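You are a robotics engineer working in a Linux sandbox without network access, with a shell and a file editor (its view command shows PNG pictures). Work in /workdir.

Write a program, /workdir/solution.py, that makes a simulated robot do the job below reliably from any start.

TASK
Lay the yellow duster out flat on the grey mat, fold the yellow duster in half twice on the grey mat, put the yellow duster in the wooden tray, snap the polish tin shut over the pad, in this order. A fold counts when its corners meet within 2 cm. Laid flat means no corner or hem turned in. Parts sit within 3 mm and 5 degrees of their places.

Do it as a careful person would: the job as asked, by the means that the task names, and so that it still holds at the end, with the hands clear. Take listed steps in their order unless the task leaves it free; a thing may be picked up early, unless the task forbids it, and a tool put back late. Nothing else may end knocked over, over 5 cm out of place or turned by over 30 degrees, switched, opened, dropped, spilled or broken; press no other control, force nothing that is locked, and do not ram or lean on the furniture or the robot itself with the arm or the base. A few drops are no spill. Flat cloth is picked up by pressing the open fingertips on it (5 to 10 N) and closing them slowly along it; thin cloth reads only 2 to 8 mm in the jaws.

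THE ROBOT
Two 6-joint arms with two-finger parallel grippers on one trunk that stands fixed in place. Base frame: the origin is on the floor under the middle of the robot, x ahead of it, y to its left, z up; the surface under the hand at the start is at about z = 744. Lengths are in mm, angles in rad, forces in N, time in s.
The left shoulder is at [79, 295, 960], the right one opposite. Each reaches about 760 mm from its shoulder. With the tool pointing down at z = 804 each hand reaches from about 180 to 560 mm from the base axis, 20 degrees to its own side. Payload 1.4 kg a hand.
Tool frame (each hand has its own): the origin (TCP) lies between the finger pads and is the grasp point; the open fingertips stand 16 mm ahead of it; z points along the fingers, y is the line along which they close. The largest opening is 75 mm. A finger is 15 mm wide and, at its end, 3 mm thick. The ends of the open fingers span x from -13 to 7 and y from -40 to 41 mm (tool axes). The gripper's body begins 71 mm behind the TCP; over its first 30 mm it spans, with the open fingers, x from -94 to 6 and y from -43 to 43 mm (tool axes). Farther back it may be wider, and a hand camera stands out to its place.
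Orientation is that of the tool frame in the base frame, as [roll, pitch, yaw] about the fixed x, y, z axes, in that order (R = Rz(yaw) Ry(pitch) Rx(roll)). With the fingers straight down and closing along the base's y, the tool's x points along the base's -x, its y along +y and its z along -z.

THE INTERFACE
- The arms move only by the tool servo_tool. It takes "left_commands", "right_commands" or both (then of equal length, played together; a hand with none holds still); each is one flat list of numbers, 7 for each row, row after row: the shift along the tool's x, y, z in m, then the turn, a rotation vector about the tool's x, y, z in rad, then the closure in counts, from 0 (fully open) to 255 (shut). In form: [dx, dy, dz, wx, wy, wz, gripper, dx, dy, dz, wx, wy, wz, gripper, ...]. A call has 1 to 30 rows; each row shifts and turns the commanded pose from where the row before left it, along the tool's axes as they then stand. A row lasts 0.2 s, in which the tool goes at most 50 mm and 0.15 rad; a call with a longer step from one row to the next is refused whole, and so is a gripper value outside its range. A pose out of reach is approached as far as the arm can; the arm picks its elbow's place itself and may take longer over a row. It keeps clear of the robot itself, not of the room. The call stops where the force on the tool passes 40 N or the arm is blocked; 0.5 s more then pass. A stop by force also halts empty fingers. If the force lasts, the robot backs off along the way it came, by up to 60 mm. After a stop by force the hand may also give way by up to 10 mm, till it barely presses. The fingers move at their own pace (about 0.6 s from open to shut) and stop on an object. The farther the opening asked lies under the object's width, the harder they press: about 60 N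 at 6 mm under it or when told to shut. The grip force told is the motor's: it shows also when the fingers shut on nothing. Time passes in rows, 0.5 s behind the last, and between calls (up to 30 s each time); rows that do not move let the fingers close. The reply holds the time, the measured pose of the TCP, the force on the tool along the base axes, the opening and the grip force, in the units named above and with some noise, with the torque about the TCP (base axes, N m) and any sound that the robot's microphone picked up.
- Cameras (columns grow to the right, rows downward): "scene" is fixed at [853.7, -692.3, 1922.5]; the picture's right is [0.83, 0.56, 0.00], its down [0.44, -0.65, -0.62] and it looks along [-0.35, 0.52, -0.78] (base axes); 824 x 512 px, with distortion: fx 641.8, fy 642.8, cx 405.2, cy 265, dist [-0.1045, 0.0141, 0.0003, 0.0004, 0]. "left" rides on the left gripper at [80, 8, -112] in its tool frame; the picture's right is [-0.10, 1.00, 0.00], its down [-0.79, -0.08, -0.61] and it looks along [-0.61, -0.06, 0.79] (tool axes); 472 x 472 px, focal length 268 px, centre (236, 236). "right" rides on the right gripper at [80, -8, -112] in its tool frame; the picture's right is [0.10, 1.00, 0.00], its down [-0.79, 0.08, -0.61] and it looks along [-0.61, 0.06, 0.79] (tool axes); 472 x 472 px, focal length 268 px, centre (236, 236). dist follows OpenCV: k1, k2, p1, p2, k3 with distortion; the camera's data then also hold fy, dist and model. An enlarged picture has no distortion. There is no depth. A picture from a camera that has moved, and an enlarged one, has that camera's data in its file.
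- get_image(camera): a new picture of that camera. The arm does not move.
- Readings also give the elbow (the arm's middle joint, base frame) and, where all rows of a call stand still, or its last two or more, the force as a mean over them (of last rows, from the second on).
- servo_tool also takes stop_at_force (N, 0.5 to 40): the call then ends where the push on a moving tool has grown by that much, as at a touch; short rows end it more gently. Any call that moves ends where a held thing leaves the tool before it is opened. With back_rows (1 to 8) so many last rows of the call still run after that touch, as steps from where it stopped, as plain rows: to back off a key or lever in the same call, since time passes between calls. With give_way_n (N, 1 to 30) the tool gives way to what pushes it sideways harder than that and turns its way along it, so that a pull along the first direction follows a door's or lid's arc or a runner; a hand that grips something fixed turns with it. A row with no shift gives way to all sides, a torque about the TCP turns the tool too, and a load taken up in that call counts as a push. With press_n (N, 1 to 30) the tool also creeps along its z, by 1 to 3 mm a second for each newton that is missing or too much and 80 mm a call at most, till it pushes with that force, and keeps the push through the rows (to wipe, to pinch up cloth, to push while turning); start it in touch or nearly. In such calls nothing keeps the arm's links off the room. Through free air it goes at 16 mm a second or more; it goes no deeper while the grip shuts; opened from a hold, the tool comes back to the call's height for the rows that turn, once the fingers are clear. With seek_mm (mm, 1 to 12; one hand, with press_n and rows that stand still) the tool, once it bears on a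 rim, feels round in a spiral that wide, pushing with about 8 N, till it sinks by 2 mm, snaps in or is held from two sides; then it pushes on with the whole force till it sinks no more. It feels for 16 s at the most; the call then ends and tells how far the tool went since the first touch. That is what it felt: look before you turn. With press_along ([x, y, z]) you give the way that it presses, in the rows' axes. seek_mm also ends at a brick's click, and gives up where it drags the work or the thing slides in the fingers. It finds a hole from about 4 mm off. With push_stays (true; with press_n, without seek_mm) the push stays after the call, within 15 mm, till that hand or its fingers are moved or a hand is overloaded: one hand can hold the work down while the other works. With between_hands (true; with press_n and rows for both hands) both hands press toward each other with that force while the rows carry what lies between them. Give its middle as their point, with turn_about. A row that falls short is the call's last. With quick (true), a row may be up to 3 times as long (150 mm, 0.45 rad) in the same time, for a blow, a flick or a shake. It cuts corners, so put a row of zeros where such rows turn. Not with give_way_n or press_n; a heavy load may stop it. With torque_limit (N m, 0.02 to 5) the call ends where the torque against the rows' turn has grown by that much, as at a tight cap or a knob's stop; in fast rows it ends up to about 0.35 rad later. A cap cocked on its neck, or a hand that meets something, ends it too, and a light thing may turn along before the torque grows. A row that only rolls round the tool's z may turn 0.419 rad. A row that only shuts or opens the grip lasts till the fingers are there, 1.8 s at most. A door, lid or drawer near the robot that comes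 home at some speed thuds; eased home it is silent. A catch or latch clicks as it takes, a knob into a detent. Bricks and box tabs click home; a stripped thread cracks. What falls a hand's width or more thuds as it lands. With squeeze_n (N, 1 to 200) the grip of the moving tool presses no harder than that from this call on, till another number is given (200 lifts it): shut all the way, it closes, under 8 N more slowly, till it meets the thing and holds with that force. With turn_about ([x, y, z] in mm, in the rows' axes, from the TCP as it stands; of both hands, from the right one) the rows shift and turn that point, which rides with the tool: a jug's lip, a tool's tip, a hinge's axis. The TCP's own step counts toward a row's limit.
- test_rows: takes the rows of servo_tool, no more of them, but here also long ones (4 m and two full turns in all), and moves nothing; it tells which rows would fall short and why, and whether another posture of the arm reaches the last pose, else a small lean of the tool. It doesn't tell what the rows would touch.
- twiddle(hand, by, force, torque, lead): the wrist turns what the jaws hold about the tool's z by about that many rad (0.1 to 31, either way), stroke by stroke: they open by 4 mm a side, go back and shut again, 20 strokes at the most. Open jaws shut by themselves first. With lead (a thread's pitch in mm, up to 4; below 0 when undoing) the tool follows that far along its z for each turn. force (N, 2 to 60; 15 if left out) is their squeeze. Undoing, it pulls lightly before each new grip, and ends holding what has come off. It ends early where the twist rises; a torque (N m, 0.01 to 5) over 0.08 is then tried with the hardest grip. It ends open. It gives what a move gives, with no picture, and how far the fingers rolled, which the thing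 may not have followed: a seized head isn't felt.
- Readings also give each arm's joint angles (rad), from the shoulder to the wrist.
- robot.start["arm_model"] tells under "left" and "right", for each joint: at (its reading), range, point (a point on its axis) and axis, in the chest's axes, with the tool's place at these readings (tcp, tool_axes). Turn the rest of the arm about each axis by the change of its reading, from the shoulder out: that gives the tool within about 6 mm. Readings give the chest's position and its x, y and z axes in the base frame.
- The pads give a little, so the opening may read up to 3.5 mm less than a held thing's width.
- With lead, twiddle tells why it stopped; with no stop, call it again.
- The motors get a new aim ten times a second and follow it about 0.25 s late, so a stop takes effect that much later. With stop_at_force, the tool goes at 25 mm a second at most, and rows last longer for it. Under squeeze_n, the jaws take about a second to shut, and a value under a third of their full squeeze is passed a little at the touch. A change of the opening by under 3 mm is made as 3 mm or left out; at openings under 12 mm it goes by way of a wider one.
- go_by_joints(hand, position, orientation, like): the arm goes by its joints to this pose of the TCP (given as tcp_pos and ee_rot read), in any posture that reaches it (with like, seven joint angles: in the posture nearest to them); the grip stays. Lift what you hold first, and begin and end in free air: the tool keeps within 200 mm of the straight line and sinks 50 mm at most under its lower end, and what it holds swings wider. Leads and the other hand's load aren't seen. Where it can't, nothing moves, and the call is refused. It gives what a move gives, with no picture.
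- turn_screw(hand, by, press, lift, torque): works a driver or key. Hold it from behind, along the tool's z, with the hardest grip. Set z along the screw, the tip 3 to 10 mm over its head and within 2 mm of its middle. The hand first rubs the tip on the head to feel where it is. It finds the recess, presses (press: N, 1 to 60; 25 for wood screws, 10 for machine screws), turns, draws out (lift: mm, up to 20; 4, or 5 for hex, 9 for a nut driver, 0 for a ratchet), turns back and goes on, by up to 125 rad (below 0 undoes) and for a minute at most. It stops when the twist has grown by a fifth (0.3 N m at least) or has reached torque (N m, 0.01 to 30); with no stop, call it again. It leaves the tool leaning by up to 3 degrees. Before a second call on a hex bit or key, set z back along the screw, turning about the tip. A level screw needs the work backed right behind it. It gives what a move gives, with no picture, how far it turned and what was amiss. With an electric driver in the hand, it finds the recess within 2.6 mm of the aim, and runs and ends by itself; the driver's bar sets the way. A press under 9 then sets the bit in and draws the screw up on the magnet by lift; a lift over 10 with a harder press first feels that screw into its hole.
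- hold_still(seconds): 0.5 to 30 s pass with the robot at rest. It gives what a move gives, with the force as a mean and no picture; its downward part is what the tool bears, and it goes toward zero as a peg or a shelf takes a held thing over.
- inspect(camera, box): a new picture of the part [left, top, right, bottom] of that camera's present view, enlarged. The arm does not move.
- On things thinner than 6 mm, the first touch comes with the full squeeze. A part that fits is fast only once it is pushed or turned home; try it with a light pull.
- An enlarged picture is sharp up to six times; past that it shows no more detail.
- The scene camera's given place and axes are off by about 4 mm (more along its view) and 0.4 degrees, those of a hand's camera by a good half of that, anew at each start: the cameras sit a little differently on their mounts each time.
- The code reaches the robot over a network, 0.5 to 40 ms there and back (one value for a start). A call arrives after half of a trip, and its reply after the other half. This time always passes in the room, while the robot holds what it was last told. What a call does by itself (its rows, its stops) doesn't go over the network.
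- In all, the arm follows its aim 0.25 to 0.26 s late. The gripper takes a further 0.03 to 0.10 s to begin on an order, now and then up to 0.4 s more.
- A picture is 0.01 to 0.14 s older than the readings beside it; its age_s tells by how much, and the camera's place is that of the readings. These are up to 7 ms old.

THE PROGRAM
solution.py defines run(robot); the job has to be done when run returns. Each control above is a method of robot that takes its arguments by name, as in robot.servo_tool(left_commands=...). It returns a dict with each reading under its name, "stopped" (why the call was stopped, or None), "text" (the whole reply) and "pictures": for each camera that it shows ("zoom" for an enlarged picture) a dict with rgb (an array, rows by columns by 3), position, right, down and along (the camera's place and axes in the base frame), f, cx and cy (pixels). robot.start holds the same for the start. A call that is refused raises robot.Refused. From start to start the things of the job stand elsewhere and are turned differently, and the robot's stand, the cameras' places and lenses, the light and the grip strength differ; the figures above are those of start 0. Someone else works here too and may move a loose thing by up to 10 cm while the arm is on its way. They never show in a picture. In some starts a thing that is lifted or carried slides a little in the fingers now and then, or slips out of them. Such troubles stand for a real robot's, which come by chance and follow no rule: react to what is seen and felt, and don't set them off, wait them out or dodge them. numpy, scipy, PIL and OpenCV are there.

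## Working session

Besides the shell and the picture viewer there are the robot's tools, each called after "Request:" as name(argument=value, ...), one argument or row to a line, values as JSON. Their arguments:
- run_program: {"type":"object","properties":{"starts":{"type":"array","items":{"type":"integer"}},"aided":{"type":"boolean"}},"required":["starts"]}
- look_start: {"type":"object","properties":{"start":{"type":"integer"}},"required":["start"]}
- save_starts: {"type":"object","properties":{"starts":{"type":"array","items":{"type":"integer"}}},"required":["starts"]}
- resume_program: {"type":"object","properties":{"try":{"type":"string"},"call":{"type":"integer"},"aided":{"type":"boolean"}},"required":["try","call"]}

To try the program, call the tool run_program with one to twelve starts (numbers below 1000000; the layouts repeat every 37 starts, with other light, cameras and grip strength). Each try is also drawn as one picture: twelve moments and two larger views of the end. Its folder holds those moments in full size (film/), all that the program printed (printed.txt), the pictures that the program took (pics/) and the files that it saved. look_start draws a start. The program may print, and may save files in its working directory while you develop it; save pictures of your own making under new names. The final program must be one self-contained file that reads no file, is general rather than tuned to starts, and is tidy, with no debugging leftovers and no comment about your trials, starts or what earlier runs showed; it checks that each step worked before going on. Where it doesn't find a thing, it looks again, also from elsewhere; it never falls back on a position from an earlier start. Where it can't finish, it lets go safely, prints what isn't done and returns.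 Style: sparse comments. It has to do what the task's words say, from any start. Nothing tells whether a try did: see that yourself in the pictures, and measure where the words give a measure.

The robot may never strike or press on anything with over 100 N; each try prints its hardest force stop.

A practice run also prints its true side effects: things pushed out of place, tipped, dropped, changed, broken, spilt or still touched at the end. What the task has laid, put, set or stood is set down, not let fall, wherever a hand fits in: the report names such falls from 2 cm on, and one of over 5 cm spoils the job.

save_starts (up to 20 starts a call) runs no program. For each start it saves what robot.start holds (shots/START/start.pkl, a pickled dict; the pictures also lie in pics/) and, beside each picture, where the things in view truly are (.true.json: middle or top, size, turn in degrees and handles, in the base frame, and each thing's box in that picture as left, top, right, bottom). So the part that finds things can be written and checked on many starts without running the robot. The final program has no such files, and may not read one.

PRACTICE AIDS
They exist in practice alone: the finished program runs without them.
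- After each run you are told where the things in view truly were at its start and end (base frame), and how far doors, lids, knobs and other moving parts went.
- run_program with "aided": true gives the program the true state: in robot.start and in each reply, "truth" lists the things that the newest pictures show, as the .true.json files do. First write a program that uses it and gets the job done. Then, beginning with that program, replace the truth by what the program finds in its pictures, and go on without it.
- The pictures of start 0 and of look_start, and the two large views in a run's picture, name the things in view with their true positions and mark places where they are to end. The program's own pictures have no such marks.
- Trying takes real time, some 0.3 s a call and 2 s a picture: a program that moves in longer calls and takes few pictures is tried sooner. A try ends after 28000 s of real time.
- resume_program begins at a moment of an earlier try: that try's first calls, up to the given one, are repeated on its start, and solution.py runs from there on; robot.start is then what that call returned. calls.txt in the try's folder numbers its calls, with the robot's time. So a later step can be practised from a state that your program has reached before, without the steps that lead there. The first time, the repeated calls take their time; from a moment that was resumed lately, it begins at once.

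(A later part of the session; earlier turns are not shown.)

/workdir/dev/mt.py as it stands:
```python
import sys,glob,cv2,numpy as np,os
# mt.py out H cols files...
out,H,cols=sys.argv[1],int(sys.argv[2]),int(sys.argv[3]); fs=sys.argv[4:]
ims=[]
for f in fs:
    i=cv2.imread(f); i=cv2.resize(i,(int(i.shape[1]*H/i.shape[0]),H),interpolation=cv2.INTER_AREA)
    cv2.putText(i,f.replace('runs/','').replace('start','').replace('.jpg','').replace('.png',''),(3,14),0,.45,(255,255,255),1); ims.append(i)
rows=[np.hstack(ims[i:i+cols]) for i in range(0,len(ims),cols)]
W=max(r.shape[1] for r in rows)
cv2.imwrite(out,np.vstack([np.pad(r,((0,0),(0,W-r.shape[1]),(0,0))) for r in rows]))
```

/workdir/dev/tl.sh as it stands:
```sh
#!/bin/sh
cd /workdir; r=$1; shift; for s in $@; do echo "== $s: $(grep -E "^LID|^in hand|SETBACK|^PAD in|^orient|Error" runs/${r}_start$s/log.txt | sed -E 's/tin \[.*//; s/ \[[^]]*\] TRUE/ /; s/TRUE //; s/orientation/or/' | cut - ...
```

Request:
run_program(
  starts=[0,1,2,3,4,5,9,10,16,19,29,22],
  aided=true,
)

```text
start 0: the program ran to its end; ended at 251 s after 207 calls; force stops 0; side effects: none; picture: runs/046_start0/film.png
truly, at the start (base frame, mm): yellow duster middle [376.0, 24.0, 762.0], its own corners [[350.0, 71.0, 746.0], [274.0, -15.0, 731.0], [392.0, 24.0, 775.0], [497.0, 88.0, 741.0]], 29% lying open; grey mat top [545.0, -175.0, 744.0], turned -90.0 degrees; wooden tray top [560.0, 220.0, 746.0], turned -90.0 degrees; polish tin middle [387.0, 241.0, 763.0], turned -81.0 degrees; round pad middle [351.0, 147.0, 748.0], turned 101.0 degrees; polish tin lid middle [346.0, 335.0, 746.0], turned -28.0 degrees; wooden tray middle [560.0, 220.0, 755.0], turned -90.0 degrees
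truly, at the end (base frame, mm): yellow duster middle [559.0, 205.0, 751.0], its own corners [[652.0, 109.0, 759.0], [477.0, 290.0, 761.0], [652.0, 110.0, 747.0], [651.0, 108.0, 749.0]], 26% lying open; grey mat top [545.0, -175.0, 744.0], turned -90.0 degrees; wooden tray top [560.0, 220.0, 746.0], turned -90.0 degrees; polish tin middle [387.0, 241.0, 763.0], turned -81.0 degrees; round pad middle [351.0, 147.0, 748.0], turned 101.0 degrees; polish tin lid middle [346.0, 335.0, 746.0], turned -28.0 degrees; wooden tray middle [560.0, 220.0, 755.0], turned -90.0 degrees; left chest side middle [545.0, -555.0, 813.0], turned -90.0 degrees; chest cover board middle [395.0, -615.0, 757.0], turned -90.0 degrees; chest partition middle [545.0, -615.0, 796.0], turned -90.0 degrees

start 1: the program ran to its end; ended at 286 s after 228 calls; force stops 0; side effects: none; picture: runs/046_start1/film.png
truly, at the start (base frame, mm): yellow duster middle [459.0, -40.0, 766.0], its own corners [[419.0, -21.0, 749.0], [383.0, -115.0, 747.0], [460.0, -57.0, 791.0], [523.0, 47.0, 785.0]], 26% lying open; grey mat top [595.0, -225.0, 744.0], turned -90.0 degrees; wooden tray top [610.0, 170.0, 746.0], turned -90.0 degrees; polish tin middle [435.0, 135.0, 763.0], turned -71.0 degrees; round pad middle [362.0, 67.0, 748.0], turned -17.0 degrees; polish tin lid middle [422.0, 259.0, 746.0], turned -117.0 degrees; wooden tray middle [610.0, 170.0, 755.0], turned -90.0 degrees
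truly, at the end (base frame, mm): yellow duster middle [607.0, -145.0, 748.0], its own corners [[675.0, -53.0, 746.0], [674.0, -326.0, 755.0], [440.0, -304.0, 745.0], [468.0, 44.0, 741.0]], 73% lying open; grey mat top [595.0, -225.0, 744.0], turned -90.0 degrees; wooden tray top [610.0, 170.0, 746.0], turned -90.0 degrees; polish tin middle [435.0, 135.0, 763.0], turned -71.0 degrees; round pad middle [362.0, 67.0, 748.0], turned -17.0 degrees; polish tin lid middle [422.0, 259.0, 746.0], turned -117.0 degrees; wooden tray middle [610.0, 170.0, 755.0], turned -90.0 degrees

start 2: the program ran to its end; ended at 320 s after 258 calls; force stops 0; side effects: none; picture: runs/046_start2/film.png
truly, at the start (base frame, mm): yellow duster middle [457.0, -2.0, 767.0], its own corners [[429.0, 36.0, 748.0], [360.0, -41.0, 756.0], [452.0, -18.0, 803.0], [579.0, 76.0, 747.0]], 26% lying open; grey mat top [545.0, -125.0, 744.0], turned -90.0 degrees; wooden tray top [560.0, 270.0, 746.0], turned -90.0 degrees; polish tin middle [365.0, 301.0, 763.0], turned 13.0 degrees; round pad middle [383.0, 193.0, 748.0], turned -48.0 degrees; polish tin lid middle [382.0, 429.0, 746.0], turned 132.0 degrees; wooden tray middle [560.0, 270.0, 755.0], turned -90.0 degrees
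truly, at the end (base frame, mm): yellow duster middle [549.0, -81.0, 747.0], its own corners [[392.0, -262.0, 745.0], [607.0, -222.0, 746.0], [626.0, 98.0, 747.0], [382.0, 76.0, 745.0]], 80% lying open; grey mat top [545.0, -125.0, 744.0], turned -90.0 degrees; wooden tray top [560.0, 270.0, 746.0], turned -90.0 degrees; polish tin middle [365.0, 301.0, 763.0], turned 13.0 degrees; round pad middle [383.0, 193.0, 748.0], turned -48.0 degrees; polish tin lid middle [382.0, 429.0, 746.0], turned 132.0 degrees; left chest side middle [545.0, -505.0, 813.0], turned -90.0 degrees; wooden tray middle [560.0, 270.0, 755.0], turned -90.0 degrees; chest cover board middle [395.0, -565.0, 757.0], turned -90.0 degrees; chest partition middle [545.0, -565.0, 796.0], turned -90.0 degrees

start 3: the program ran to its end; ended at 298 s after 250 calls; force stops 0; side effects: none; picture: runs/046_start3/film.png
truly, at the start (base frame, mm): yellow duster middle [429.0, -57.0, 765.0], its own corners [[398.0, -18.0, 746.0], [331.0, -108.0, 746.0], [433.0, -54.0, 776.0], [549.0, -18.0, 746.0]], 25% lying open; grey mat top [495.0, -175.0, 744.0], turned -90.0 degrees; wooden tray top [510.0, 220.0, 746.0], turned -90.0 degrees; polish tin middle [269.0, 237.0, 763.0], turned -148.0 degrees; round pad middle [338.0, 120.0, 748.0], turned 163.0 degrees; polish tin lid middle [333.0, 366.0, 746.0], turned 95.0 degrees; wooden tray middle [510.0, 220.0, 755.0], turned -90.0 degrees
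truly, at the end (base frame, mm): yellow duster middle [469.0, -112.0, 746.0], its own corners [[288.0, 62.0, 745.0], [300.0, -293.0, 751.0], [648.0, -284.0, 754.0], [636.0, 54.0, 762.0]], 99% lying open; grey mat top [495.0, -175.0, 744.0], turned -90.0 degrees; wooden tray top [510.0, 220.0, 746.0], turned -90.0 degrees; polish tin middle [269.0, 237.0, 763.0], turned -148.0 degrees; round pad middle [338.0, 120.0, 748.0], turned 163.0 degrees; polish tin lid middle [333.0, 366.0, 746.0], turned 95.0 degrees; left chest side middle [495.0, -555.0, 813.0], turned -90.0 degrees; wooden tray middle [510.0, 220.0, 755.0], turned -90.0 degrees; chest cover board middle [345.0, -615.0, 757.0], turned -90.0 degrees; chest partition middle [495.0, -615.0, 796.0], turned -90.0 degrees

start 4: the program ran to its end; ended at 303 s after 249 calls; force stops 0; side effects: none; picture: runs/046_start4/film.png
truly, at the start (base frame, mm): yellow duster middle [446.0, -37.0, 766.0], its own corners [[408.0, 0.0, 745.0], [347.0, -96.0, 750.0], [481.0, -39.0, 785.0], [552.0, 23.0, 745.0]], 27% lying open; grey mat top [545.0, -225.0, 744.0], turned -90.0 degrees; wooden tray top [560.0, 170.0, 746.0], turned -90.0 degrees; polish tin middle [394.0, 84.0, 763.0], turned 6.0 degrees; round pad middle [335.0, 321.0, 748.0], turned 94.0 degrees; polish tin lid middle [376.0, 245.0, 746.0], turned -91.0 degrees; wooden tray middle [560.0, 170.0, 755.0], turned -90.0 degrees
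truly, at the end (base frame, mm): yellow duster middle [499.0, -167.0, 745.0], its own corners [[674.0, 9.0, 745.0], [675.0, -335.0, 760.0], [322.0, -347.0, 745.0], [318.0, 11.0, 745.0]], 100% lying open; grey mat top [545.0, -225.0, 744.0], turned -90.0 degrees; wooden tray top [564.0, 171.0, 746.0], turned -89.0 degrees; polish tin middle [394.0, 84.0, 763.0], turned 6.0 degrees; round pad middle [335.0, 321.0, 748.0], turned 94.0 degrees; polish tin lid middle [376.0, 245.0, 746.0], turned -91.0 degrees; wooden tray middle [564.0, 171.0, 755.0], turned -89.0 degrees; left chest side middle [545.0, -605.0, 813.0], turned -90.0 degrees

start 5: the program ran to its end; ended at 266 s after 213 calls; force stops 0; side effects: none; picture: runs/046_start5/film.png
truly, at the start (base frame, mm): yellow duster middle [335.0, 16.0, 763.0], its own corners [[310.0, 67.0, 745.0], [239.0, -24.0, 745.0], [318.0, -130.0, 769.0], [449.0, 93.0, 749.0]], 32% lying open; grey mat top [495.0, -125.0, 744.0], turned -90.0 degrees; wooden tray top [510.0, 270.0, 746.0], turned -90.0 degrees; polish tin middle [334.0, 260.0, 763.0], turned -91.0 degrees; round pad middle [269.0, 171.0, 748.0], turned -172.0 degrees; polish tin lid middle [342.0, 363.0, 746.0], turned -3.0 degrees; wooden tray middle [510.0, 270.0, 755.0], turned -90.0 degrees
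truly, at the end (base frame, mm): yellow duster middle [499.0, 289.0, 750.0], its own corners [[585.0, 220.0, 767.0], [568.0, 194.0, 764.0], [573.0, 194.0, 750.0], [572.0, 194.0, 747.0]], 27% lying open; grey mat top [495.0, -125.0, 744.0], turned -90.0 degrees; wooden tray top [510.0, 270.0, 746.0], turned -90.0 degrees; polish tin middle [334.0, 260.0, 763.0], turned -91.0 degrees; round pad middle [269.0, 171.0, 748.0], turned -172.0 degrees; polish tin lid middle [342.0, 363.0, 746.0], turned -3.0 degrees; wooden tray middle [510.0, 270.0, 755.0], turned -90.0 degrees; left chest side middle [495.0, -505.0, 813.0], turned -90.0 degrees; chest cover board middle [345.0, -565.0, 757.0], turned -90.0 degrees; chest partition middle [495.0, -565.0, 796.0], turned -90.0 degrees; right chest side middle [495.0, -625.0, 813.0], turned -90.0 degrees; board holder middle [520.0, -565.0, 751.0], turned -90.0 degrees; chest backboard middle [576.0, -565.0, 789.0], turned -90.0 degrees

start 9: the program ran to its end; ended at 324 s after 272 calls; force stops 0; side effects: none; picture: runs/046_start9/film.png
truly, at the start (base frame, mm): yellow duster middle [345.0, 156.0, 768.0], its own corners [[300.0, 179.0, 745.0], [281.0, 69.0, 748.0], [360.0, 161.0, 791.0], [415.0, 282.0, 756.0]], 23% lying open; grey mat top [495.0, -75.0, 744.0], turned -90.0 degrees; wooden tray top [510.0, 320.0, 746.0], turned -90.0 degrees; polish tin middle [328.0, 301.0, 763.0], turned -25.0 degrees; round pad middle [285.0, 220.0, 748.0], turned -46.0 degrees; polish tin lid middle [327.0, 412.0, 746.0], turned -157.0 degrees; wooden tray middle [510.0, 320.0, 755.0], turned -90.0 degrees
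truly, at the end (base frame, mm): yellow duster middle [468.0, -15.0, 747.0], its own corners [[644.0, -190.0, 753.0], [634.0, 145.0, 749.0], [337.0, 157.0, 745.0], [292.0, -192.0, 745.0]], 91% lying open; grey mat top [495.0, -75.0, 744.0], turned -90.0 degrees; wooden tray top [510.0, 320.0, 746.0], turned -90.0 degrees; polish tin middle [328.0, 301.0, 763.0], turned -25.0 degrees; round pad middle [285.0, 220.0, 748.0], turned -46.0 degrees; polish tin lid middle [327.0, 412.0, 746.0], turned -157.0 degrees; left chest side middle [495.0, -455.0, 813.0], turned -90.0 degrees; chest cover board middle [345.0, -515.0, 757.0], turned -90.0 degrees; chest partition middle [495.0, -515.0, 796.0], turned -90.0 degrees; wooden tray middle [510.0, 320.0, 755.0], turned -90.0 degrees; right chest side middle [495.0, -575.0, 813.0], turned -90.0 degrees; board holder middle [520.0, -515.0, 751.0], turned -90.0 degrees; chest backboard middle [576.0, -515.0, 789.0], turned -90.0 degrees

start 10: the program ran to its end; ended at 307 s after 248 calls; force stops 0; side effects: none; picture: runs/046_start10/film.png
truly, at the start (base frame, mm): yellow duster middle [326.0, -26.0, 766.0], its own corners [[289.0, 23.0, 745.0], [215.0, -69.0, 748.0], [345.0, -32.0, 761.0], [451.0, 49.0, 750.0]], 28% lying open; grey mat top [445.0, -225.0, 744.0], turned -90.0 degrees; wooden tray top [460.0, 170.0, 746.0], turned -90.0 degrees; polish tin middle [265.0, 192.0, 763.0], turned 65.0 degrees; round pad middle [234.0, 77.0, 748.0], turned -95.0 degrees; polish tin lid middle [264.0, 343.0, 746.0], turned 173.0 degrees; wooden tray middle [460.0, 170.0, 755.0], turned -90.0 degrees
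truly, at the end (base frame, mm): yellow duster middle [469.0, -172.0, 747.0], its own corners [[290.0, 6.0, 745.0], [640.0, 2.0, 747.0], [638.0, -353.0, 745.0], [361.0, -325.0, 745.0]], 92% lying open; grey mat top [445.0, -225.0, 744.0], turned -90.0 degrees; wooden tray top [460.0, 170.0, 746.0], turned -90.0 degrees; polish tin middle [265.0, 192.0, 763.0], turned 65.0 degrees; round pad middle [234.0, 77.0, 748.0], turned -95.0 degrees; polish tin lid middle [264.0, 343.0, 746.0], turned 173.0 degrees; wooden tray middle [460.0, 170.0, 755.0], turned -90.0 degrees; left chest side middle [445.0, -605.0, 813.0], turned -90.0 degrees; chest partition middle [445.0, -665.0, 796.0], turned -90.0 degrees

start 16: the program ran to its end; ended at 336 s after 261 calls; force stops 0; side effects: none; picture: runs/046_start16/film.png
truly, at the start (base frame, mm): yellow duster middle [509.0, -31.0, 765.0], its own corners [[468.0, 5.0, 748.0], [428.0, -91.0, 747.0], [493.0, -88.0, 755.0], [621.0, 87.0, 748.0]], 30% lying open; grey mat top [595.0, -125.0, 744.0], turned -90.0 degrees; wooden tray top [610.0, 270.0, 746.0], turned -90.0 degrees; polish tin middle [411.0, 404.0, 763.0], turned 100.0 degrees; round pad middle [409.0, 202.0, 748.0], turned 9.0 degrees; polish tin lid middle [410.0, 313.0, 746.0], turned 39.0 degrees; wooden tray middle [610.0, 270.0, 755.0], turned -90.0 degrees
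truly, at the end (base frame, mm): yellow duster middle [532.0, -56.0, 747.0], its own corners [[393.0, -238.0, 745.0], [706.0, -217.0, 767.0], [697.0, 131.0, 751.0], [366.0, 108.0, 745.0]], 91% lying open; grey mat top [595.0, -125.0, 744.0], turned -90.0 degrees; wooden tray top [610.0, 270.0, 746.0], turned -90.0 degrees; polish tin middle [411.0, 404.0, 763.0], turned 100.0 degrees; round pad middle [409.0, 202.0, 748.0], turned 9.0 degrees; polish tin lid middle [410.0, 313.0, 746.0], turned 39.0 degrees; chest cover board middle [445.0, -565.0, 757.0], turned -90.0 degrees; left chest side middle [595.0, -505.0, 813.0], turned -90.0 degrees; wooden tray middle [610.0, 270.0, 755.0], turned -90.0 degrees; chest partition middle [595.0, -565.0, 796.0], turned -90.0 degrees

start 19: the program ran to its end; ended at 279 s after 233 calls; force stops 0; side effects: none; picture: runs/046_start19/film.png
truly, at the start (base frame, mm): yellow duster middle [484.0, 108.0, 765.0], its own corners [[455.0, 147.0, 750.0], [389.0, 40.0, 748.0], [508.0, 113.0, 778.0], [587.0, 199.0, 779.0]], 25% lying open; grey mat top [595.0, -75.0, 744.0], turned -90.0 degrees; wooden tray top [610.0, 320.0, 746.0], turned -90.0 degrees; polish tin middle [400.0, 286.0, 763.0], turned -21.0 degrees; round pad middle [408.0, 207.0, 748.0], turned -90.0 degrees; polish tin lid middle [428.0, 373.0, 746.0], turned -93.0 degrees; wooden tray middle [610.0, 320.0, 755.0], turned -90.0 degrees
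truly, at the end (base frame, mm): yellow duster middle [546.0, -24.0, 745.0], its own corners [[367.0, -200.0, 745.0], [718.0, -202.0, 757.0], [724.0, 147.0, 753.0], [372.0, 157.0, 747.0]], 100% lying open; grey mat top [595.0, -75.0, 744.0], turned -90.0 degrees; wooden tray top [610.0, 320.0, 746.0], turned -90.0 degrees; polish tin middle [400.0, 286.0, 763.0], turned -21.0 degrees; round pad middle [408.0, 207.0, 748.0], turned -90.0 degrees; polish tin lid middle [428.0, 373.0, 746.0], turned -93.0 degrees; chest cover board middle [445.0, -515.0, 757.0], turned -90.0 degrees; left chest side middle [595.0, -455.0, 813.0], turned -90.0 degrees; wooden tray middle [610.0, 320.0, 755.0], turned -90.0 degrees; chest partition middle [595.0, -515.0, 796.0], turned -90.0 degrees

start 29: the program ran to its end; ended at 306 s after 264 calls; force stops 0; side effects: none; picture: runs/046_start29/film.png
truly, at the start (base frame, mm): yellow duster middle [370.0, 11.0, 767.0], its own corners [[338.0, 49.0, 747.0], [275.0, -32.0, 756.0], [410.0, 2.0, 800.0], [467.0, 106.0, 745.0]], 23% lying open; grey mat top [445.0, -125.0, 744.0], turned -90.0 degrees; wooden tray top [460.0, 270.0, 746.0], turned -90.0 degrees; polish tin middle [266.0, 242.0, 763.0], turned 109.0 degrees; round pad middle [274.0, 166.0, 748.0], turned 174.0 degrees; polish tin lid middle [275.0, 406.0, 746.0], turned 97.0 degrees; wooden tray middle [460.0, 270.0, 755.0], turned -90.0 degrees
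truly, at the end (base frame, mm): yellow duster middle [551.0, -66.0, 747.0], its own corners [[621.0, -236.0, 747.0], [392.0, -233.0, 745.0], [385.0, 104.0, 745.0], [621.0, 95.0, 752.0]], 81% lying open; grey mat top [445.0, -125.0, 744.0], turned -90.0 degrees; wooden tray top [460.0, 270.0, 746.0], turned -90.0 degrees; polish tin middle [266.0, 242.0, 763.0], turned 109.0 degrees; round pad middle [274.0, 166.0, 748.0], turned 174.0 degrees; polish tin lid middle [275.0, 406.0, 746.0], turned 97.0 degrees; left chest side middle [445.0, -505.0, 813.0], turned -90.0 degrees; wooden tray middle [460.0, 270.0, 755.0], turned -90.0 degrees; chest partition middle [445.0, -565.0, 796.0], turned -90.0 degrees; chest cover board middle [295.0, -565.0, 757.0], turned -90.0 degrees; right chest side middle [445.0, -625.0, 813.0], turned -90.0 degrees; chest backboard middle [527.0, -565.0, 789.0], turned -90.0 degrees; board holder middle [470.0, -565.0, 751.0], turned -90.0 degrees

start 22: the program ran to its end; ended at 303 s after 255 calls; force stops 0; side effects: none; picture: runs/046_start22/film.png
truly, at the start (base frame, mm): yellow duster middle [405.0, 46.0, 766.0], its own corners [[365.0, 88.0, 745.0], [310.0, -8.0, 748.0], [454.0, 45.0, 778.0], [524.0, 104.0, 745.0]], 25% lying open; grey mat top [495.0, -75.0, 744.0], turned -90.0 degrees; wooden tray top [510.0, 320.0, 746.0], turned -90.0 degrees; polish tin middle [299.0, 344.0, 763.0], turned -150.0 degrees; round pad middle [328.0, 240.0, 748.0], turned -9.0 degrees; polish tin lid middle [304.0, 447.0, 746.0], turned -121.0 degrees; wooden tray middle [510.0, 320.0, 755.0], turned -90.0 degrees
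truly, at the end (base frame, mm): yellow duster middle [522.0, -7.0, 748.0], its own corners [[618.0, 173.0, 745.0], [589.0, -146.0, 746.0], [375.0, -198.0, 745.0], [358.0, 136.0, 762.0]], 80% lying open; grey mat top [495.0, -75.0, 744.0], turned -90.0 degrees; wooden tray top [510.0, 320.0, 746.0], turned -90.0 degrees; polish tin middle [299.0, 344.0, 763.0], turned -150.0 degrees; round pad middle [328.0, 240.0, 748.0], turned -9.0 degrees; polish tin lid middle [304.0, 447.0, 746.0], turned -121.0 degrees; left chest side middle [495.0, -455.0, 813.0], turned -90.0 degrees; chest cover board middle [345.0, -515.0, 757.0], turned -90.0 degrees; wooden tray middle [510.0, 320.0, 755.0], turned -90.0 degrees; chest partition middle [495.0, -515.0, 796.0], turned -90.0 degrees; right chest side middle [495.0, -575.0, 813.0], turned -90.0 degrees; board holder middle [520.0, -515.0, 751.0], turned -90.0 degrees; chest backboard middle [576.0, -515.0, 789.0], turned -90.0 degrees
```

```bash
cd /workdir; python3 dev/seq.py 046 165 -11 0 1 2 3 4 5 9 10 16 19 29 22
```

```text
(no output)
```

View /workdir/view/a.jpg

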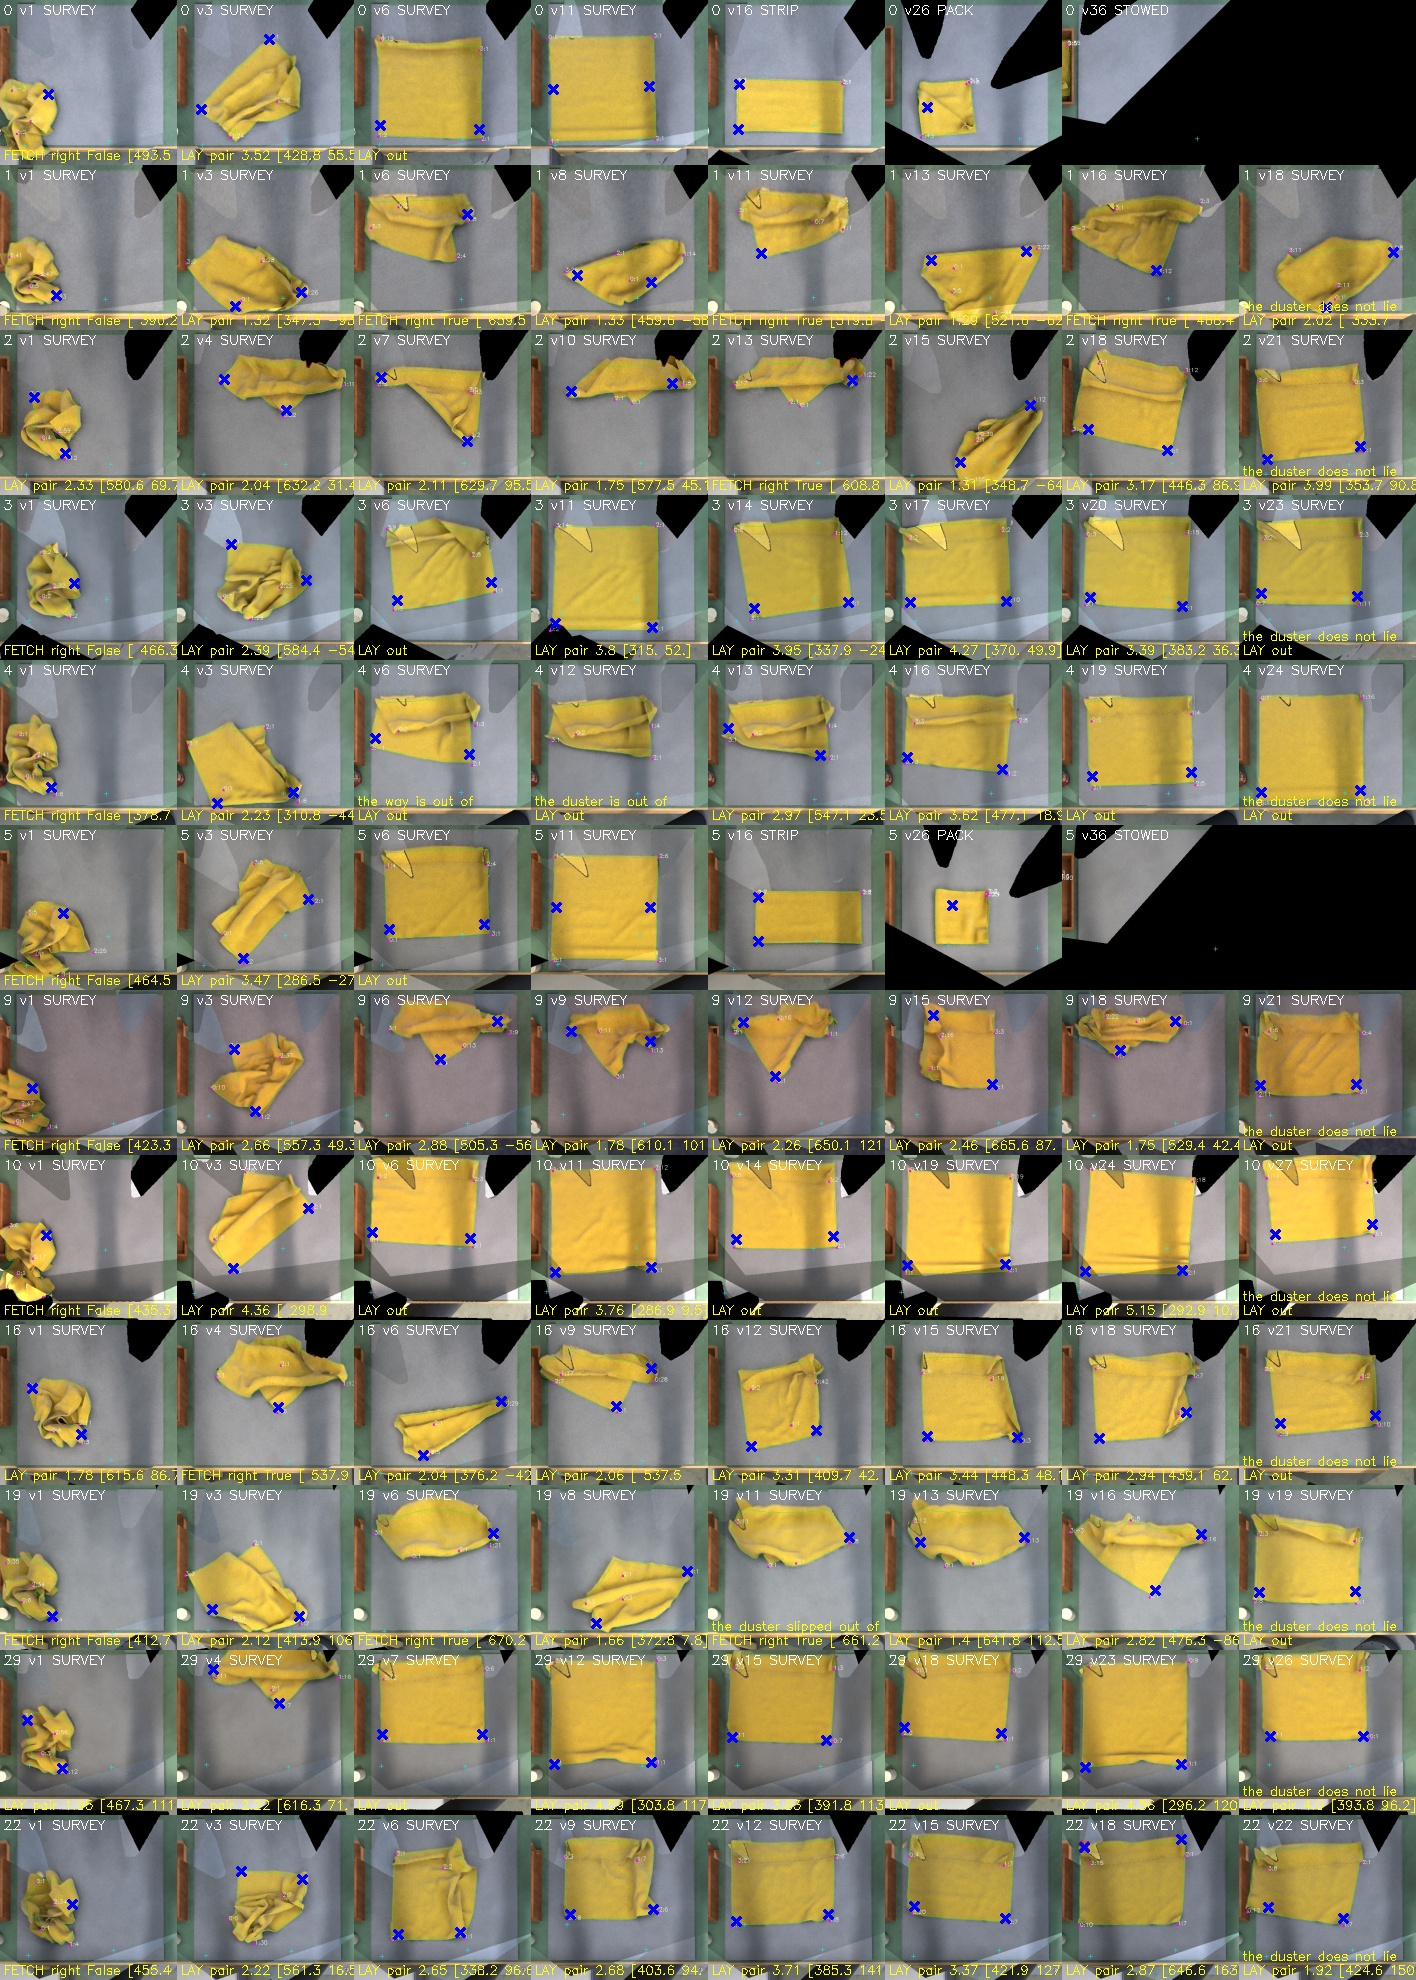

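```bash
cd /workdir && for s in 3 10 29; do echo == $s; grep -E "^(SURVEY|LAY|NIP)" runs/046_start$s/log.txt | sed -E 's/pairs.*top/top/; s/ err .*//' | cut -c1-200 | tail -n +8 | head -18; done; python3 dev/mt.py view/a.jpg 480 4 runs/046_start3/v{11,14,17,20}.jpg runs/046_start10/v{11,19,24}.jpg runs/046_start29/v{12,15,23}.jpg runs/046_start22/v{12,18}.jpg
```

```text
== 3
LAY out
NIP left => 3.4 at [389.  -24.3]
NIP right => 2.2 at [ 451.  -343.1]
SURVEY lengths [355.9 347.2 344.  345.4] dent 18.92 area 1.01 yaw -1.41 TRUE [[287, 59, 746], [288, -298, 745], [641, -300, 745], [639, 41, 758]] top 758.0
LAY pair 3.8 [315.  52.] [ 289.6 -302.1] q 0.51 0.99 links 0.12 0.87 True
NIP left => 1.6 at [311.2  41.1]
NIP right => 1.6 at [ 296.6 -289.6]
SURVEY lengths [345.1 287.8 353.5 313.6] dent 7.96 area 0.88 yaw 9.24 TRUE [[623, 37, 750], [613, -305, 756], [375, -361, 745], [325, -21, 745]] top 763.0
LAY pair 3.95 [337.9 -24.4] [ 379.8 -366.3] q 0.45 0.99 links 0.26 0.93 True
NIP left => 2.5 at [361.5 -34.9]
NIP right => 1.9 at [ 382.1 -353.2]
SURVEY lengths [351.2 279.6 352.2 266.6] dent 8.84 area 0.8 yaw 2.63 TRUE [[365, 56, 745], [386, -291, 754], [625, -271, 746], [597, 45, 746]] top 774.0
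LAY pair 4.27 [370.   49.9] [ 383. -301.] q 0.94 0.57 links 0.92 0.23 True
NIP left => 1.9 at [381.1  37.6]
NIP right => 5.9 at [ 387.7 -287.9]
SURVEY lengths [349.8 300.7 353.6 284.6] dent 14.06 area 0.85 yaw -1.99 TRUE [[608, 40, 747], [616, -299, 759], [358, -290, 745], [373, 45, 745]] top 764.0
LAY pair 3.39 [383.2  36.3] [ 361.2 -296. ] q 0.15 0.76 links 0.05 0.71 True
NIP left => 2.8 at [400.5  25.4]
== 10
LAY out
NIP left => 4.2 at [434.1  17.4]
NIP right => 2.2 at [ 415.5 -317.8]
SURVEY lengths [353.7 333.9 352.2 355.5] dent 13.3 area 1.01 yaw 0.86 TRUE [[289, 11, 745], [643, 8, 758], [650, -339, 756], [302, -340, 745]] top 761.0
LAY pair 3.76 [286.9   9.5] [ 299.5 -341.1] q 0.87 0.44 links 0.69 0.05 True
NIP left => 2.5 at [298.1  -5. ]
NIP right => 2.5 at [ 315.2 -329.1]
SURVEY lengths [347.9 276.4 347.4 289.6] dent 11.97 area 0.82 yaw 1.86 TRUE [[623, 0, 749], [382, -9, 745], [384, -358, 745], [608, -330, 746]] top 770.0
LAY out
NIP left => 2.2 at [410.2 -18.1]
NIP right => 3.9 at [ 421.2 -346.6]
SURVEY lengths [345.5 322.  355.3 354.7] dent 16.36 area 0.99 yaw -2.39 TRUE [[643, -4, 758], [291, 13, 745], [302, -341, 745], [619, -346, 763]] top 763.0
LAY out
NIP left => 4.5 at [319.9   4.3]
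NIP right => 3.6 at [ 327.5 -330.8]
SURVEY lengths [352.1 319.6 354.9 354.5] dent 16.31 area 0.99 yaw -4.72 TRUE [[647, -20, 757], [295, 12, 745], [294, -346, 745], [609, -362, 762]] top 762.0
LAY pair 5.15 [292.9  10.7] [ 296.1 -342.8] q 0.9 0.96 links 0.9 0.96 True
NIP left => 1.4 at [301.4  -1.4]
== 29
NIP right => 2.5 at [ 512.8 -159.5]
SURVEY lengths [346.9 294.  353.9 267.6] dent 26.49 area 0.83 yaw 1.26 TRUE [[625, -256, 750], [383, -263, 745], [384, 91, 745], [594, 88, 756]] top 765.0
LAY out
NIP left => 4.6 at [407.4  90.2]
NIP right => 4.0 at [ 407.8 -248.5]
SURVEY lengths [350.5 341.7 351.5 348.7] dent 19.06 area 1.01 yaw 0.64 TRUE [[659, -240, 747], [307, -239, 745], [305, 113, 745], [651, 107, 755]] top 764.0
LAY pair 4.59 [303.8 117.9] [ 305.8 -230.9] q 0.97 1.0 links 0.52 0.45 True
NIP left => 2.5 at [303.8 108.1]
NIP right => 2.5 at [ 310.4 -220.1]
SURVEY lengths [347.6 292.3 357.5 294.7] dent 22.33 area 0.87 yaw -2.14 TRUE [[380, -237, 751], [628, -238, 747], [632, 97, 747], [400, 105, 755]] top 772.0
LAY pair 3.83 [391.8 113.2] [ 384.3 -227.4] q 0.44 0.75 links 0.42 0.5 True
NIP left => 2.5 at [396.4 103.6]
NIP right => 3.8 at [ 386.6 -215.9]
SURVEY lengths [353.2 289.8 355.8 273.7] dent 24.95 area 0.84 yaw -4.52 TRUE [[620, -244, 746], [388, -220, 745], [407, 127, 744], [619, 85, 755]] top 766.0
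LAY out
NIP left => 4.5 at [429.1 123.6]
NIP right => 4.8 at [ 411.7 -207.5]
SURVEY lengths [352.  337.4 351.2 347.4] dent 14.73 area 1.0 yaw -0.05 TRUE [[654, -242, 753], [304, -240, 745], [297, 112, 745], [640, 97, 753]] top 762.0
```

View /workdir/view/a.jpg

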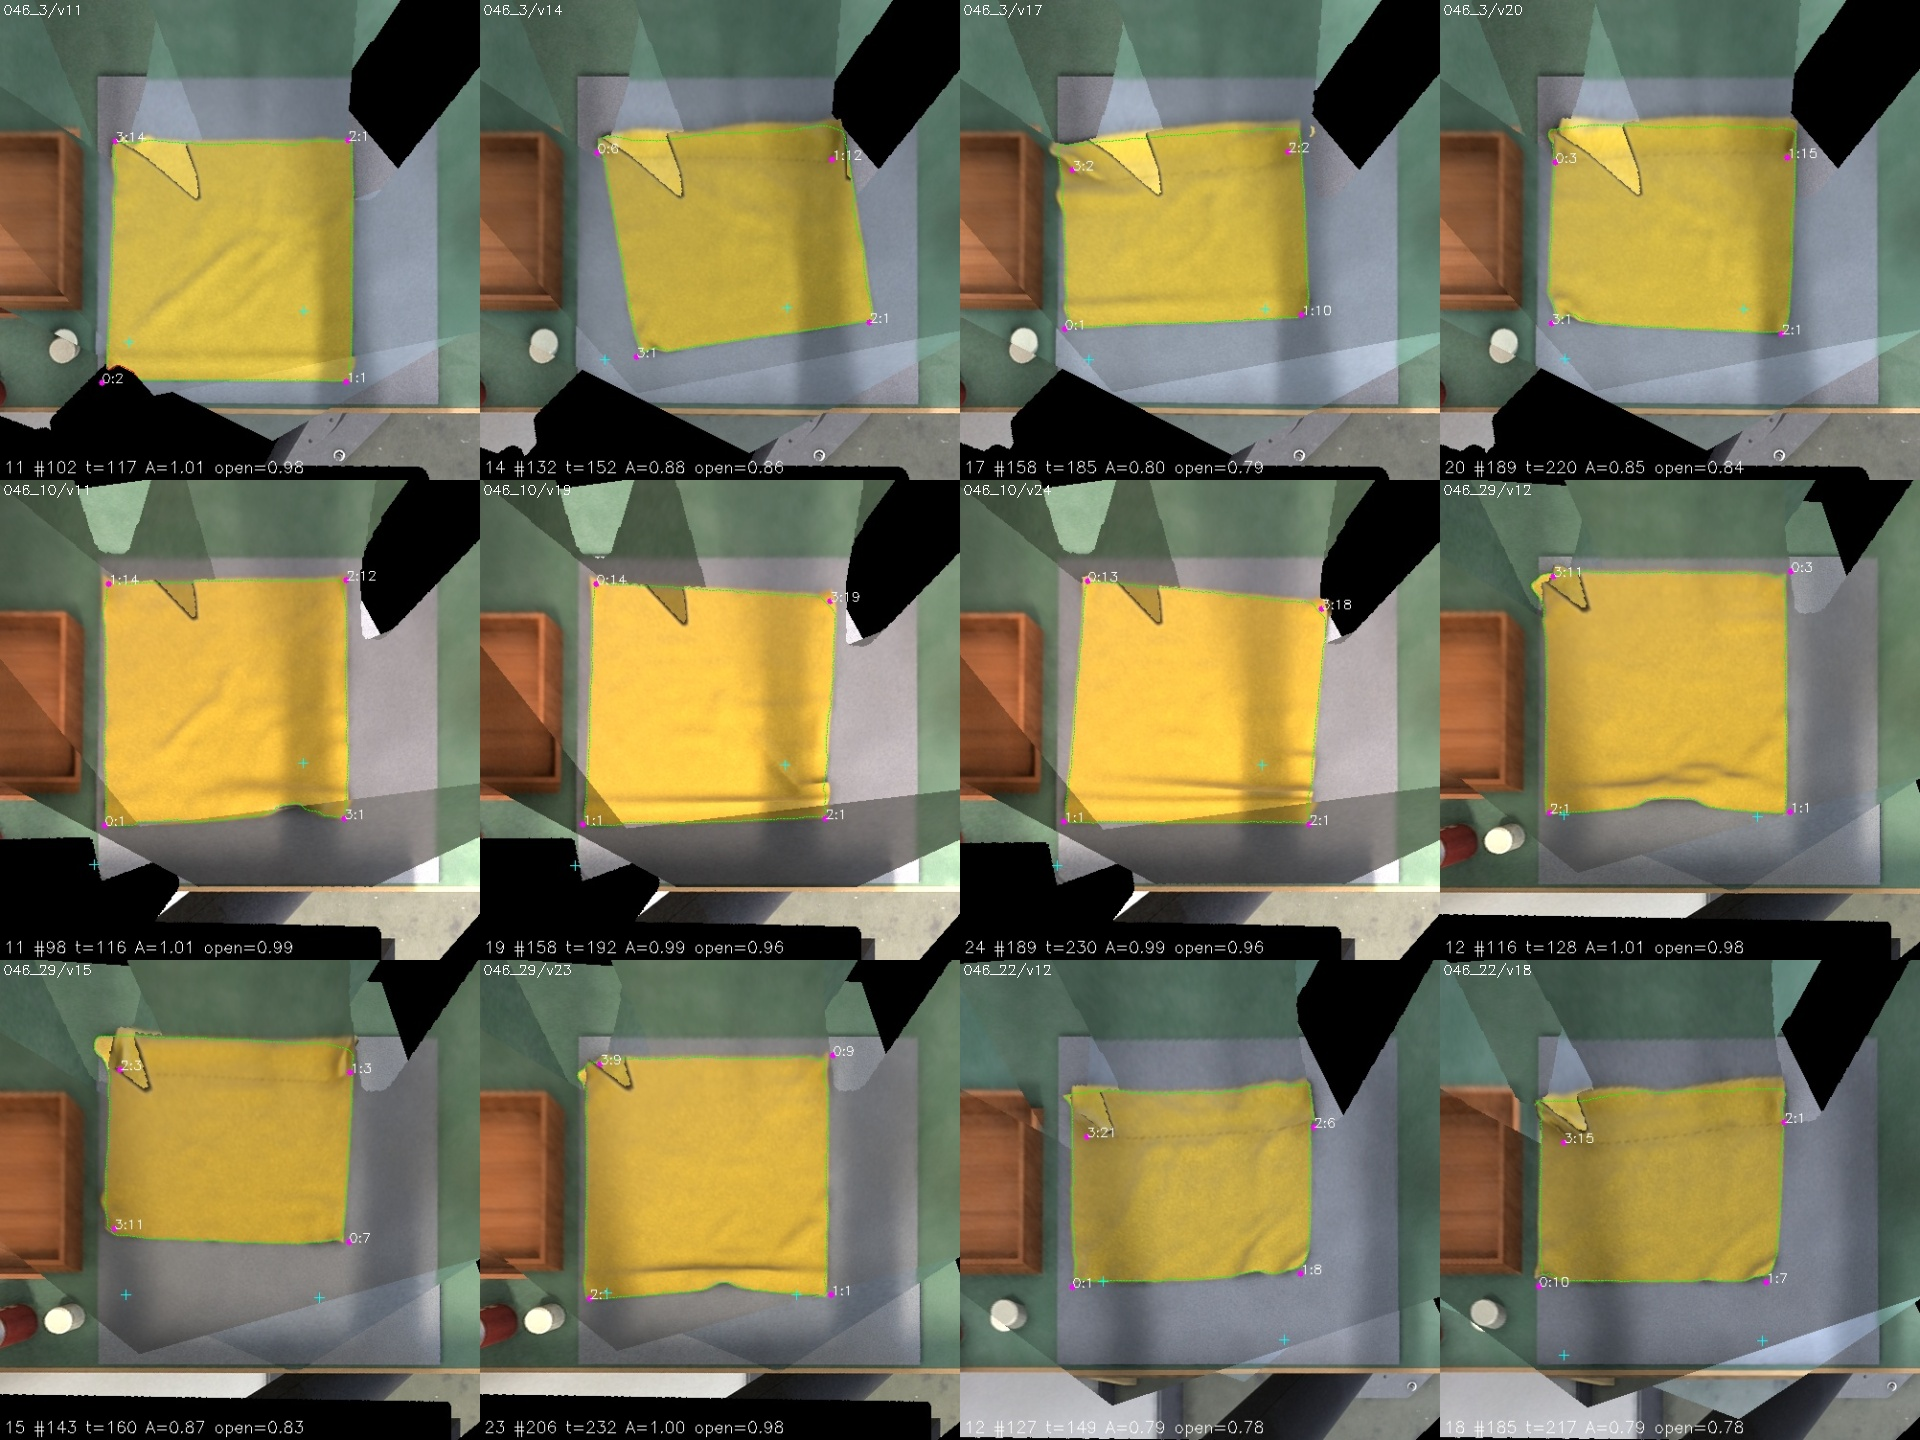

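```bash
cd /workdir && for s in 0 5; do echo == $s; grep -E "^(STRIP|PACK|VARIANT|IRON|PEEK|STOWED|NIP)" runs/046_start$s/log.txt | tail -17 | sed -E 's/lengths.*TRUE/TRUE/' | cut -c1-200; done; f() { s=$1; ls runs/046_start$s/pr[0-9]*.jpg runs/046_start$s/v*.jpg | awk -F/ '{n=$3; gsub(/[^0-9]/,"",n); print n, $0}' | sort -n | awk '$1>=27 && $1<=32 {print $2}'; }; python3 dev/mt.py view/a.jpg 330 6 $(f 0; f 5)
```

```text
== 0
NIP right => 2.1 at [516.   19.5] err [-0.7 -1.3 -0. ] att [ -0.  -20.2   7. ]
PEEK 21 right nip [520.   -1.1 744.7] 2.1 [-1.7  3.2  9.4] TRUE [[519, 6, 758], [526, 32, 745], [518, -326, 745], [520, -322, 745]] pairs [30. 30.  4.  4.] all 358 top 762.0
PEEK 24 right laid [ 515.6 -124.1  758.6] 2.1 [-5.8  0.3 -0.4] TRUE [[518, -116, 767], [350, 20, 755], [524, -159, 745], [527, -155, 745]] pairs [ 46. 216.   5.   5.] all 250 top 775.0
PEEK 25 left laid [ 367.8 -132.   758.1] 2.2 [ 3.1 -1.   1.6] TRUE [[518, -116, 767], [350, 20, 755], [524, -159, 745], [527, -155, 745]] pairs [ 46. 216.   5.   5.] all 250 top 775.0
PACK TRUE [[519, -150, 762], [337, 6, 757], [524, -159, 745], [524, -158, 747]] pairs [ 18. 240.   2.   2.] all 250 top 775.0
VARIANT iron yd
IRON down [ 506.3 -111.4  743.7] [1.6 0.8 8.1] [ 0.3 -2.9  5. ]
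IRON swept [ 507.6 -130.6  744.6] [1.4 3.5 7.5]
PEEK 28 right swept [ 507.6 -130.6  744.6] 69.3 [1.4 3.5 7.5] TRUE [[521, -173, 760], [349, -4, 758], [526, -181, 745], [527, -179, 748]] pairs [ 15. 241.   4.   4.] all 251 top 775.0
PEEK 29 right after [ 507.9 -136.   816.9] 69.6 [-2.4 -0.3 -0.7] TRUE [[521, -174, 761], [349, -3, 758], [525, -182, 745], [525, -180, 747]] pairs [ 16. 243.   3.   3.] all 251 top 775.0
IRON down [ 486.9 -129.9  742.8] [-0.3  0.2  6.5] [ 2.2 -1.8 50. ]
IRON swept [ 502.6 -145.2  743.1] [-4.1  2.5  8.2]
PEEK 30 right swept [ 502.6 -145.2  743.1] 69.4 [-4.1  2.5  8.2] TRUE [[525, -179, 759], [349, -3, 759], [523, -182, 744], [524, -181, 745]] pairs [ 14. 249.   2.   2.] all 250 top 776.0
PEEK 31 right after [ 506.4 -145.7  814.7] 69.7 [ 2.  -0.5 -0.8] TRUE [[523, -181, 760], [349, -3, 758], [522, -182, 745], [524, -180, 746]] pairs [ 14. 249.   3.   3.] all 249 top 775.0
IRONED TRUE [[523, -181, 760], [349, -3, 758], [522, -182, 745], [524, -180, 746]] pairs [ 14. 249.   3.   3.] all 249 top 775.0
NIP left => 5.5 at [439.7 -15.3] err [-0.6 -1.9  3.6] att [-4.7 -2.9 -0.1]
STOWED TRUE [[652, 109, 759], [477, 290, 761], [652, 110, 747], [651, 108, 749]] pairs [ 10. 251.   3.   3.] all 252 top 779.0
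== 5
NIP right => 6.3 at [504.8  15. ] err [ 0.3  0.2 -2.2] att [ -0.  -17.4   8.3]
PEEK 21 right nip [510.4  -2.6 742.3] 6.3 [0.2 3.6 8.6] TRUE [[516, -6, 746], [513, -6, 748], [519, -334, 752], [517, -336, 746]] pairs [4. 4. 7. 7.] all 330 top 764.0
PEEK 24 right laid [ 508.2 -120.   757.2] 4.0 [-2.1  1.8  1.5] TRUE [[511, -119, 757], [509, -120, 759], [520, -162, 754], [519, -164, 746]] pairs [3. 3. 8. 8.] all 47 top 776.0
PEEK 25 left laid [ 362.5 -129.8  759.3] 2.3 [ 5.8 -1.1  1.7] TRUE [[511, -119, 757], [509, -120, 759], [520, -162, 754], [519, -164, 746]] pairs [3. 3. 8. 8.] all 47 top 776.0
PACK TRUE [[511, -156, 769], [512, -160, 768], [521, -163, 751], [519, -164, 746]] pairs [4. 4. 5. 5.] all 26 top 771.0
VARIANT iron yd
IRON down [ 505.  -115.1  742.2] [ 0.3 -0.7  7. ] [-0.  -2.9 -0.6]
IRON swept [ 505.2 -132.4  744. ] [1.7 4.2 7.1]
PEEK 28 right swept [ 505.2 -132.4  744. ] 70.0 [1.7 4.2 7.1] TRUE [[511, -195, 762], [511, -201, 760], [517, -200, 746], [516, -200, 745]] pairs [6. 6. 1. 1.] all 18 top 762.0
PEEK 29 right after [ 503.1 -139.8  817.7] 70.3 [-0.1  0.2 -0.4] TRUE [[509, -197, 766], [509, -201, 763], [517, -201, 748], [515, -201, 745]] pairs [5. 5. 4. 4.] all 22 top 766.0
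IRON down [ 489.1 -130.8  741.5] [-0.1 -0.4  7. ] [ 2.  -2.  44.4]
IRON swept [ 501.7 -147.1  742.3] [-4.3  1.5  6.8]
PEEK 30 right swept [ 501.7 -147.1  742.3] 69.3 [-4.3  1.5  6.8] TRUE [[527, -210, 771], [527, -218, 766], [534, -220, 751], [532, -222, 745]] pairs [9. 9. 7. 7.] all 29 top 771.0
PEEK 31 right after [ 505.8 -147.4  812.6] 69.6 [-0.8  0.8 -1.1] TRUE [[527, -216, 766], [526, -222, 762], [533, -221, 748], [532, -221, 745]] pairs [7. 7. 3. 3.] all 22 top 766.0
IRONED TRUE [[527, -216, 766], [526, -222, 762], [533, -221, 748], [532, -221, 745]] pairs [7. 7. 3. 3.] all 22 top 766.0
NIP left => 5.0 at [479.7 -43.7] err [-1.8 -1.3 -3.3] att [ -7.  -13.3 -10.2]
STOWED TRUE [[585, 220, 767], [568, 194, 764], [573, 194, 750], [572, 194, 747]] pairs [31. 15.  3.  3.] all 35 top 768.0
```

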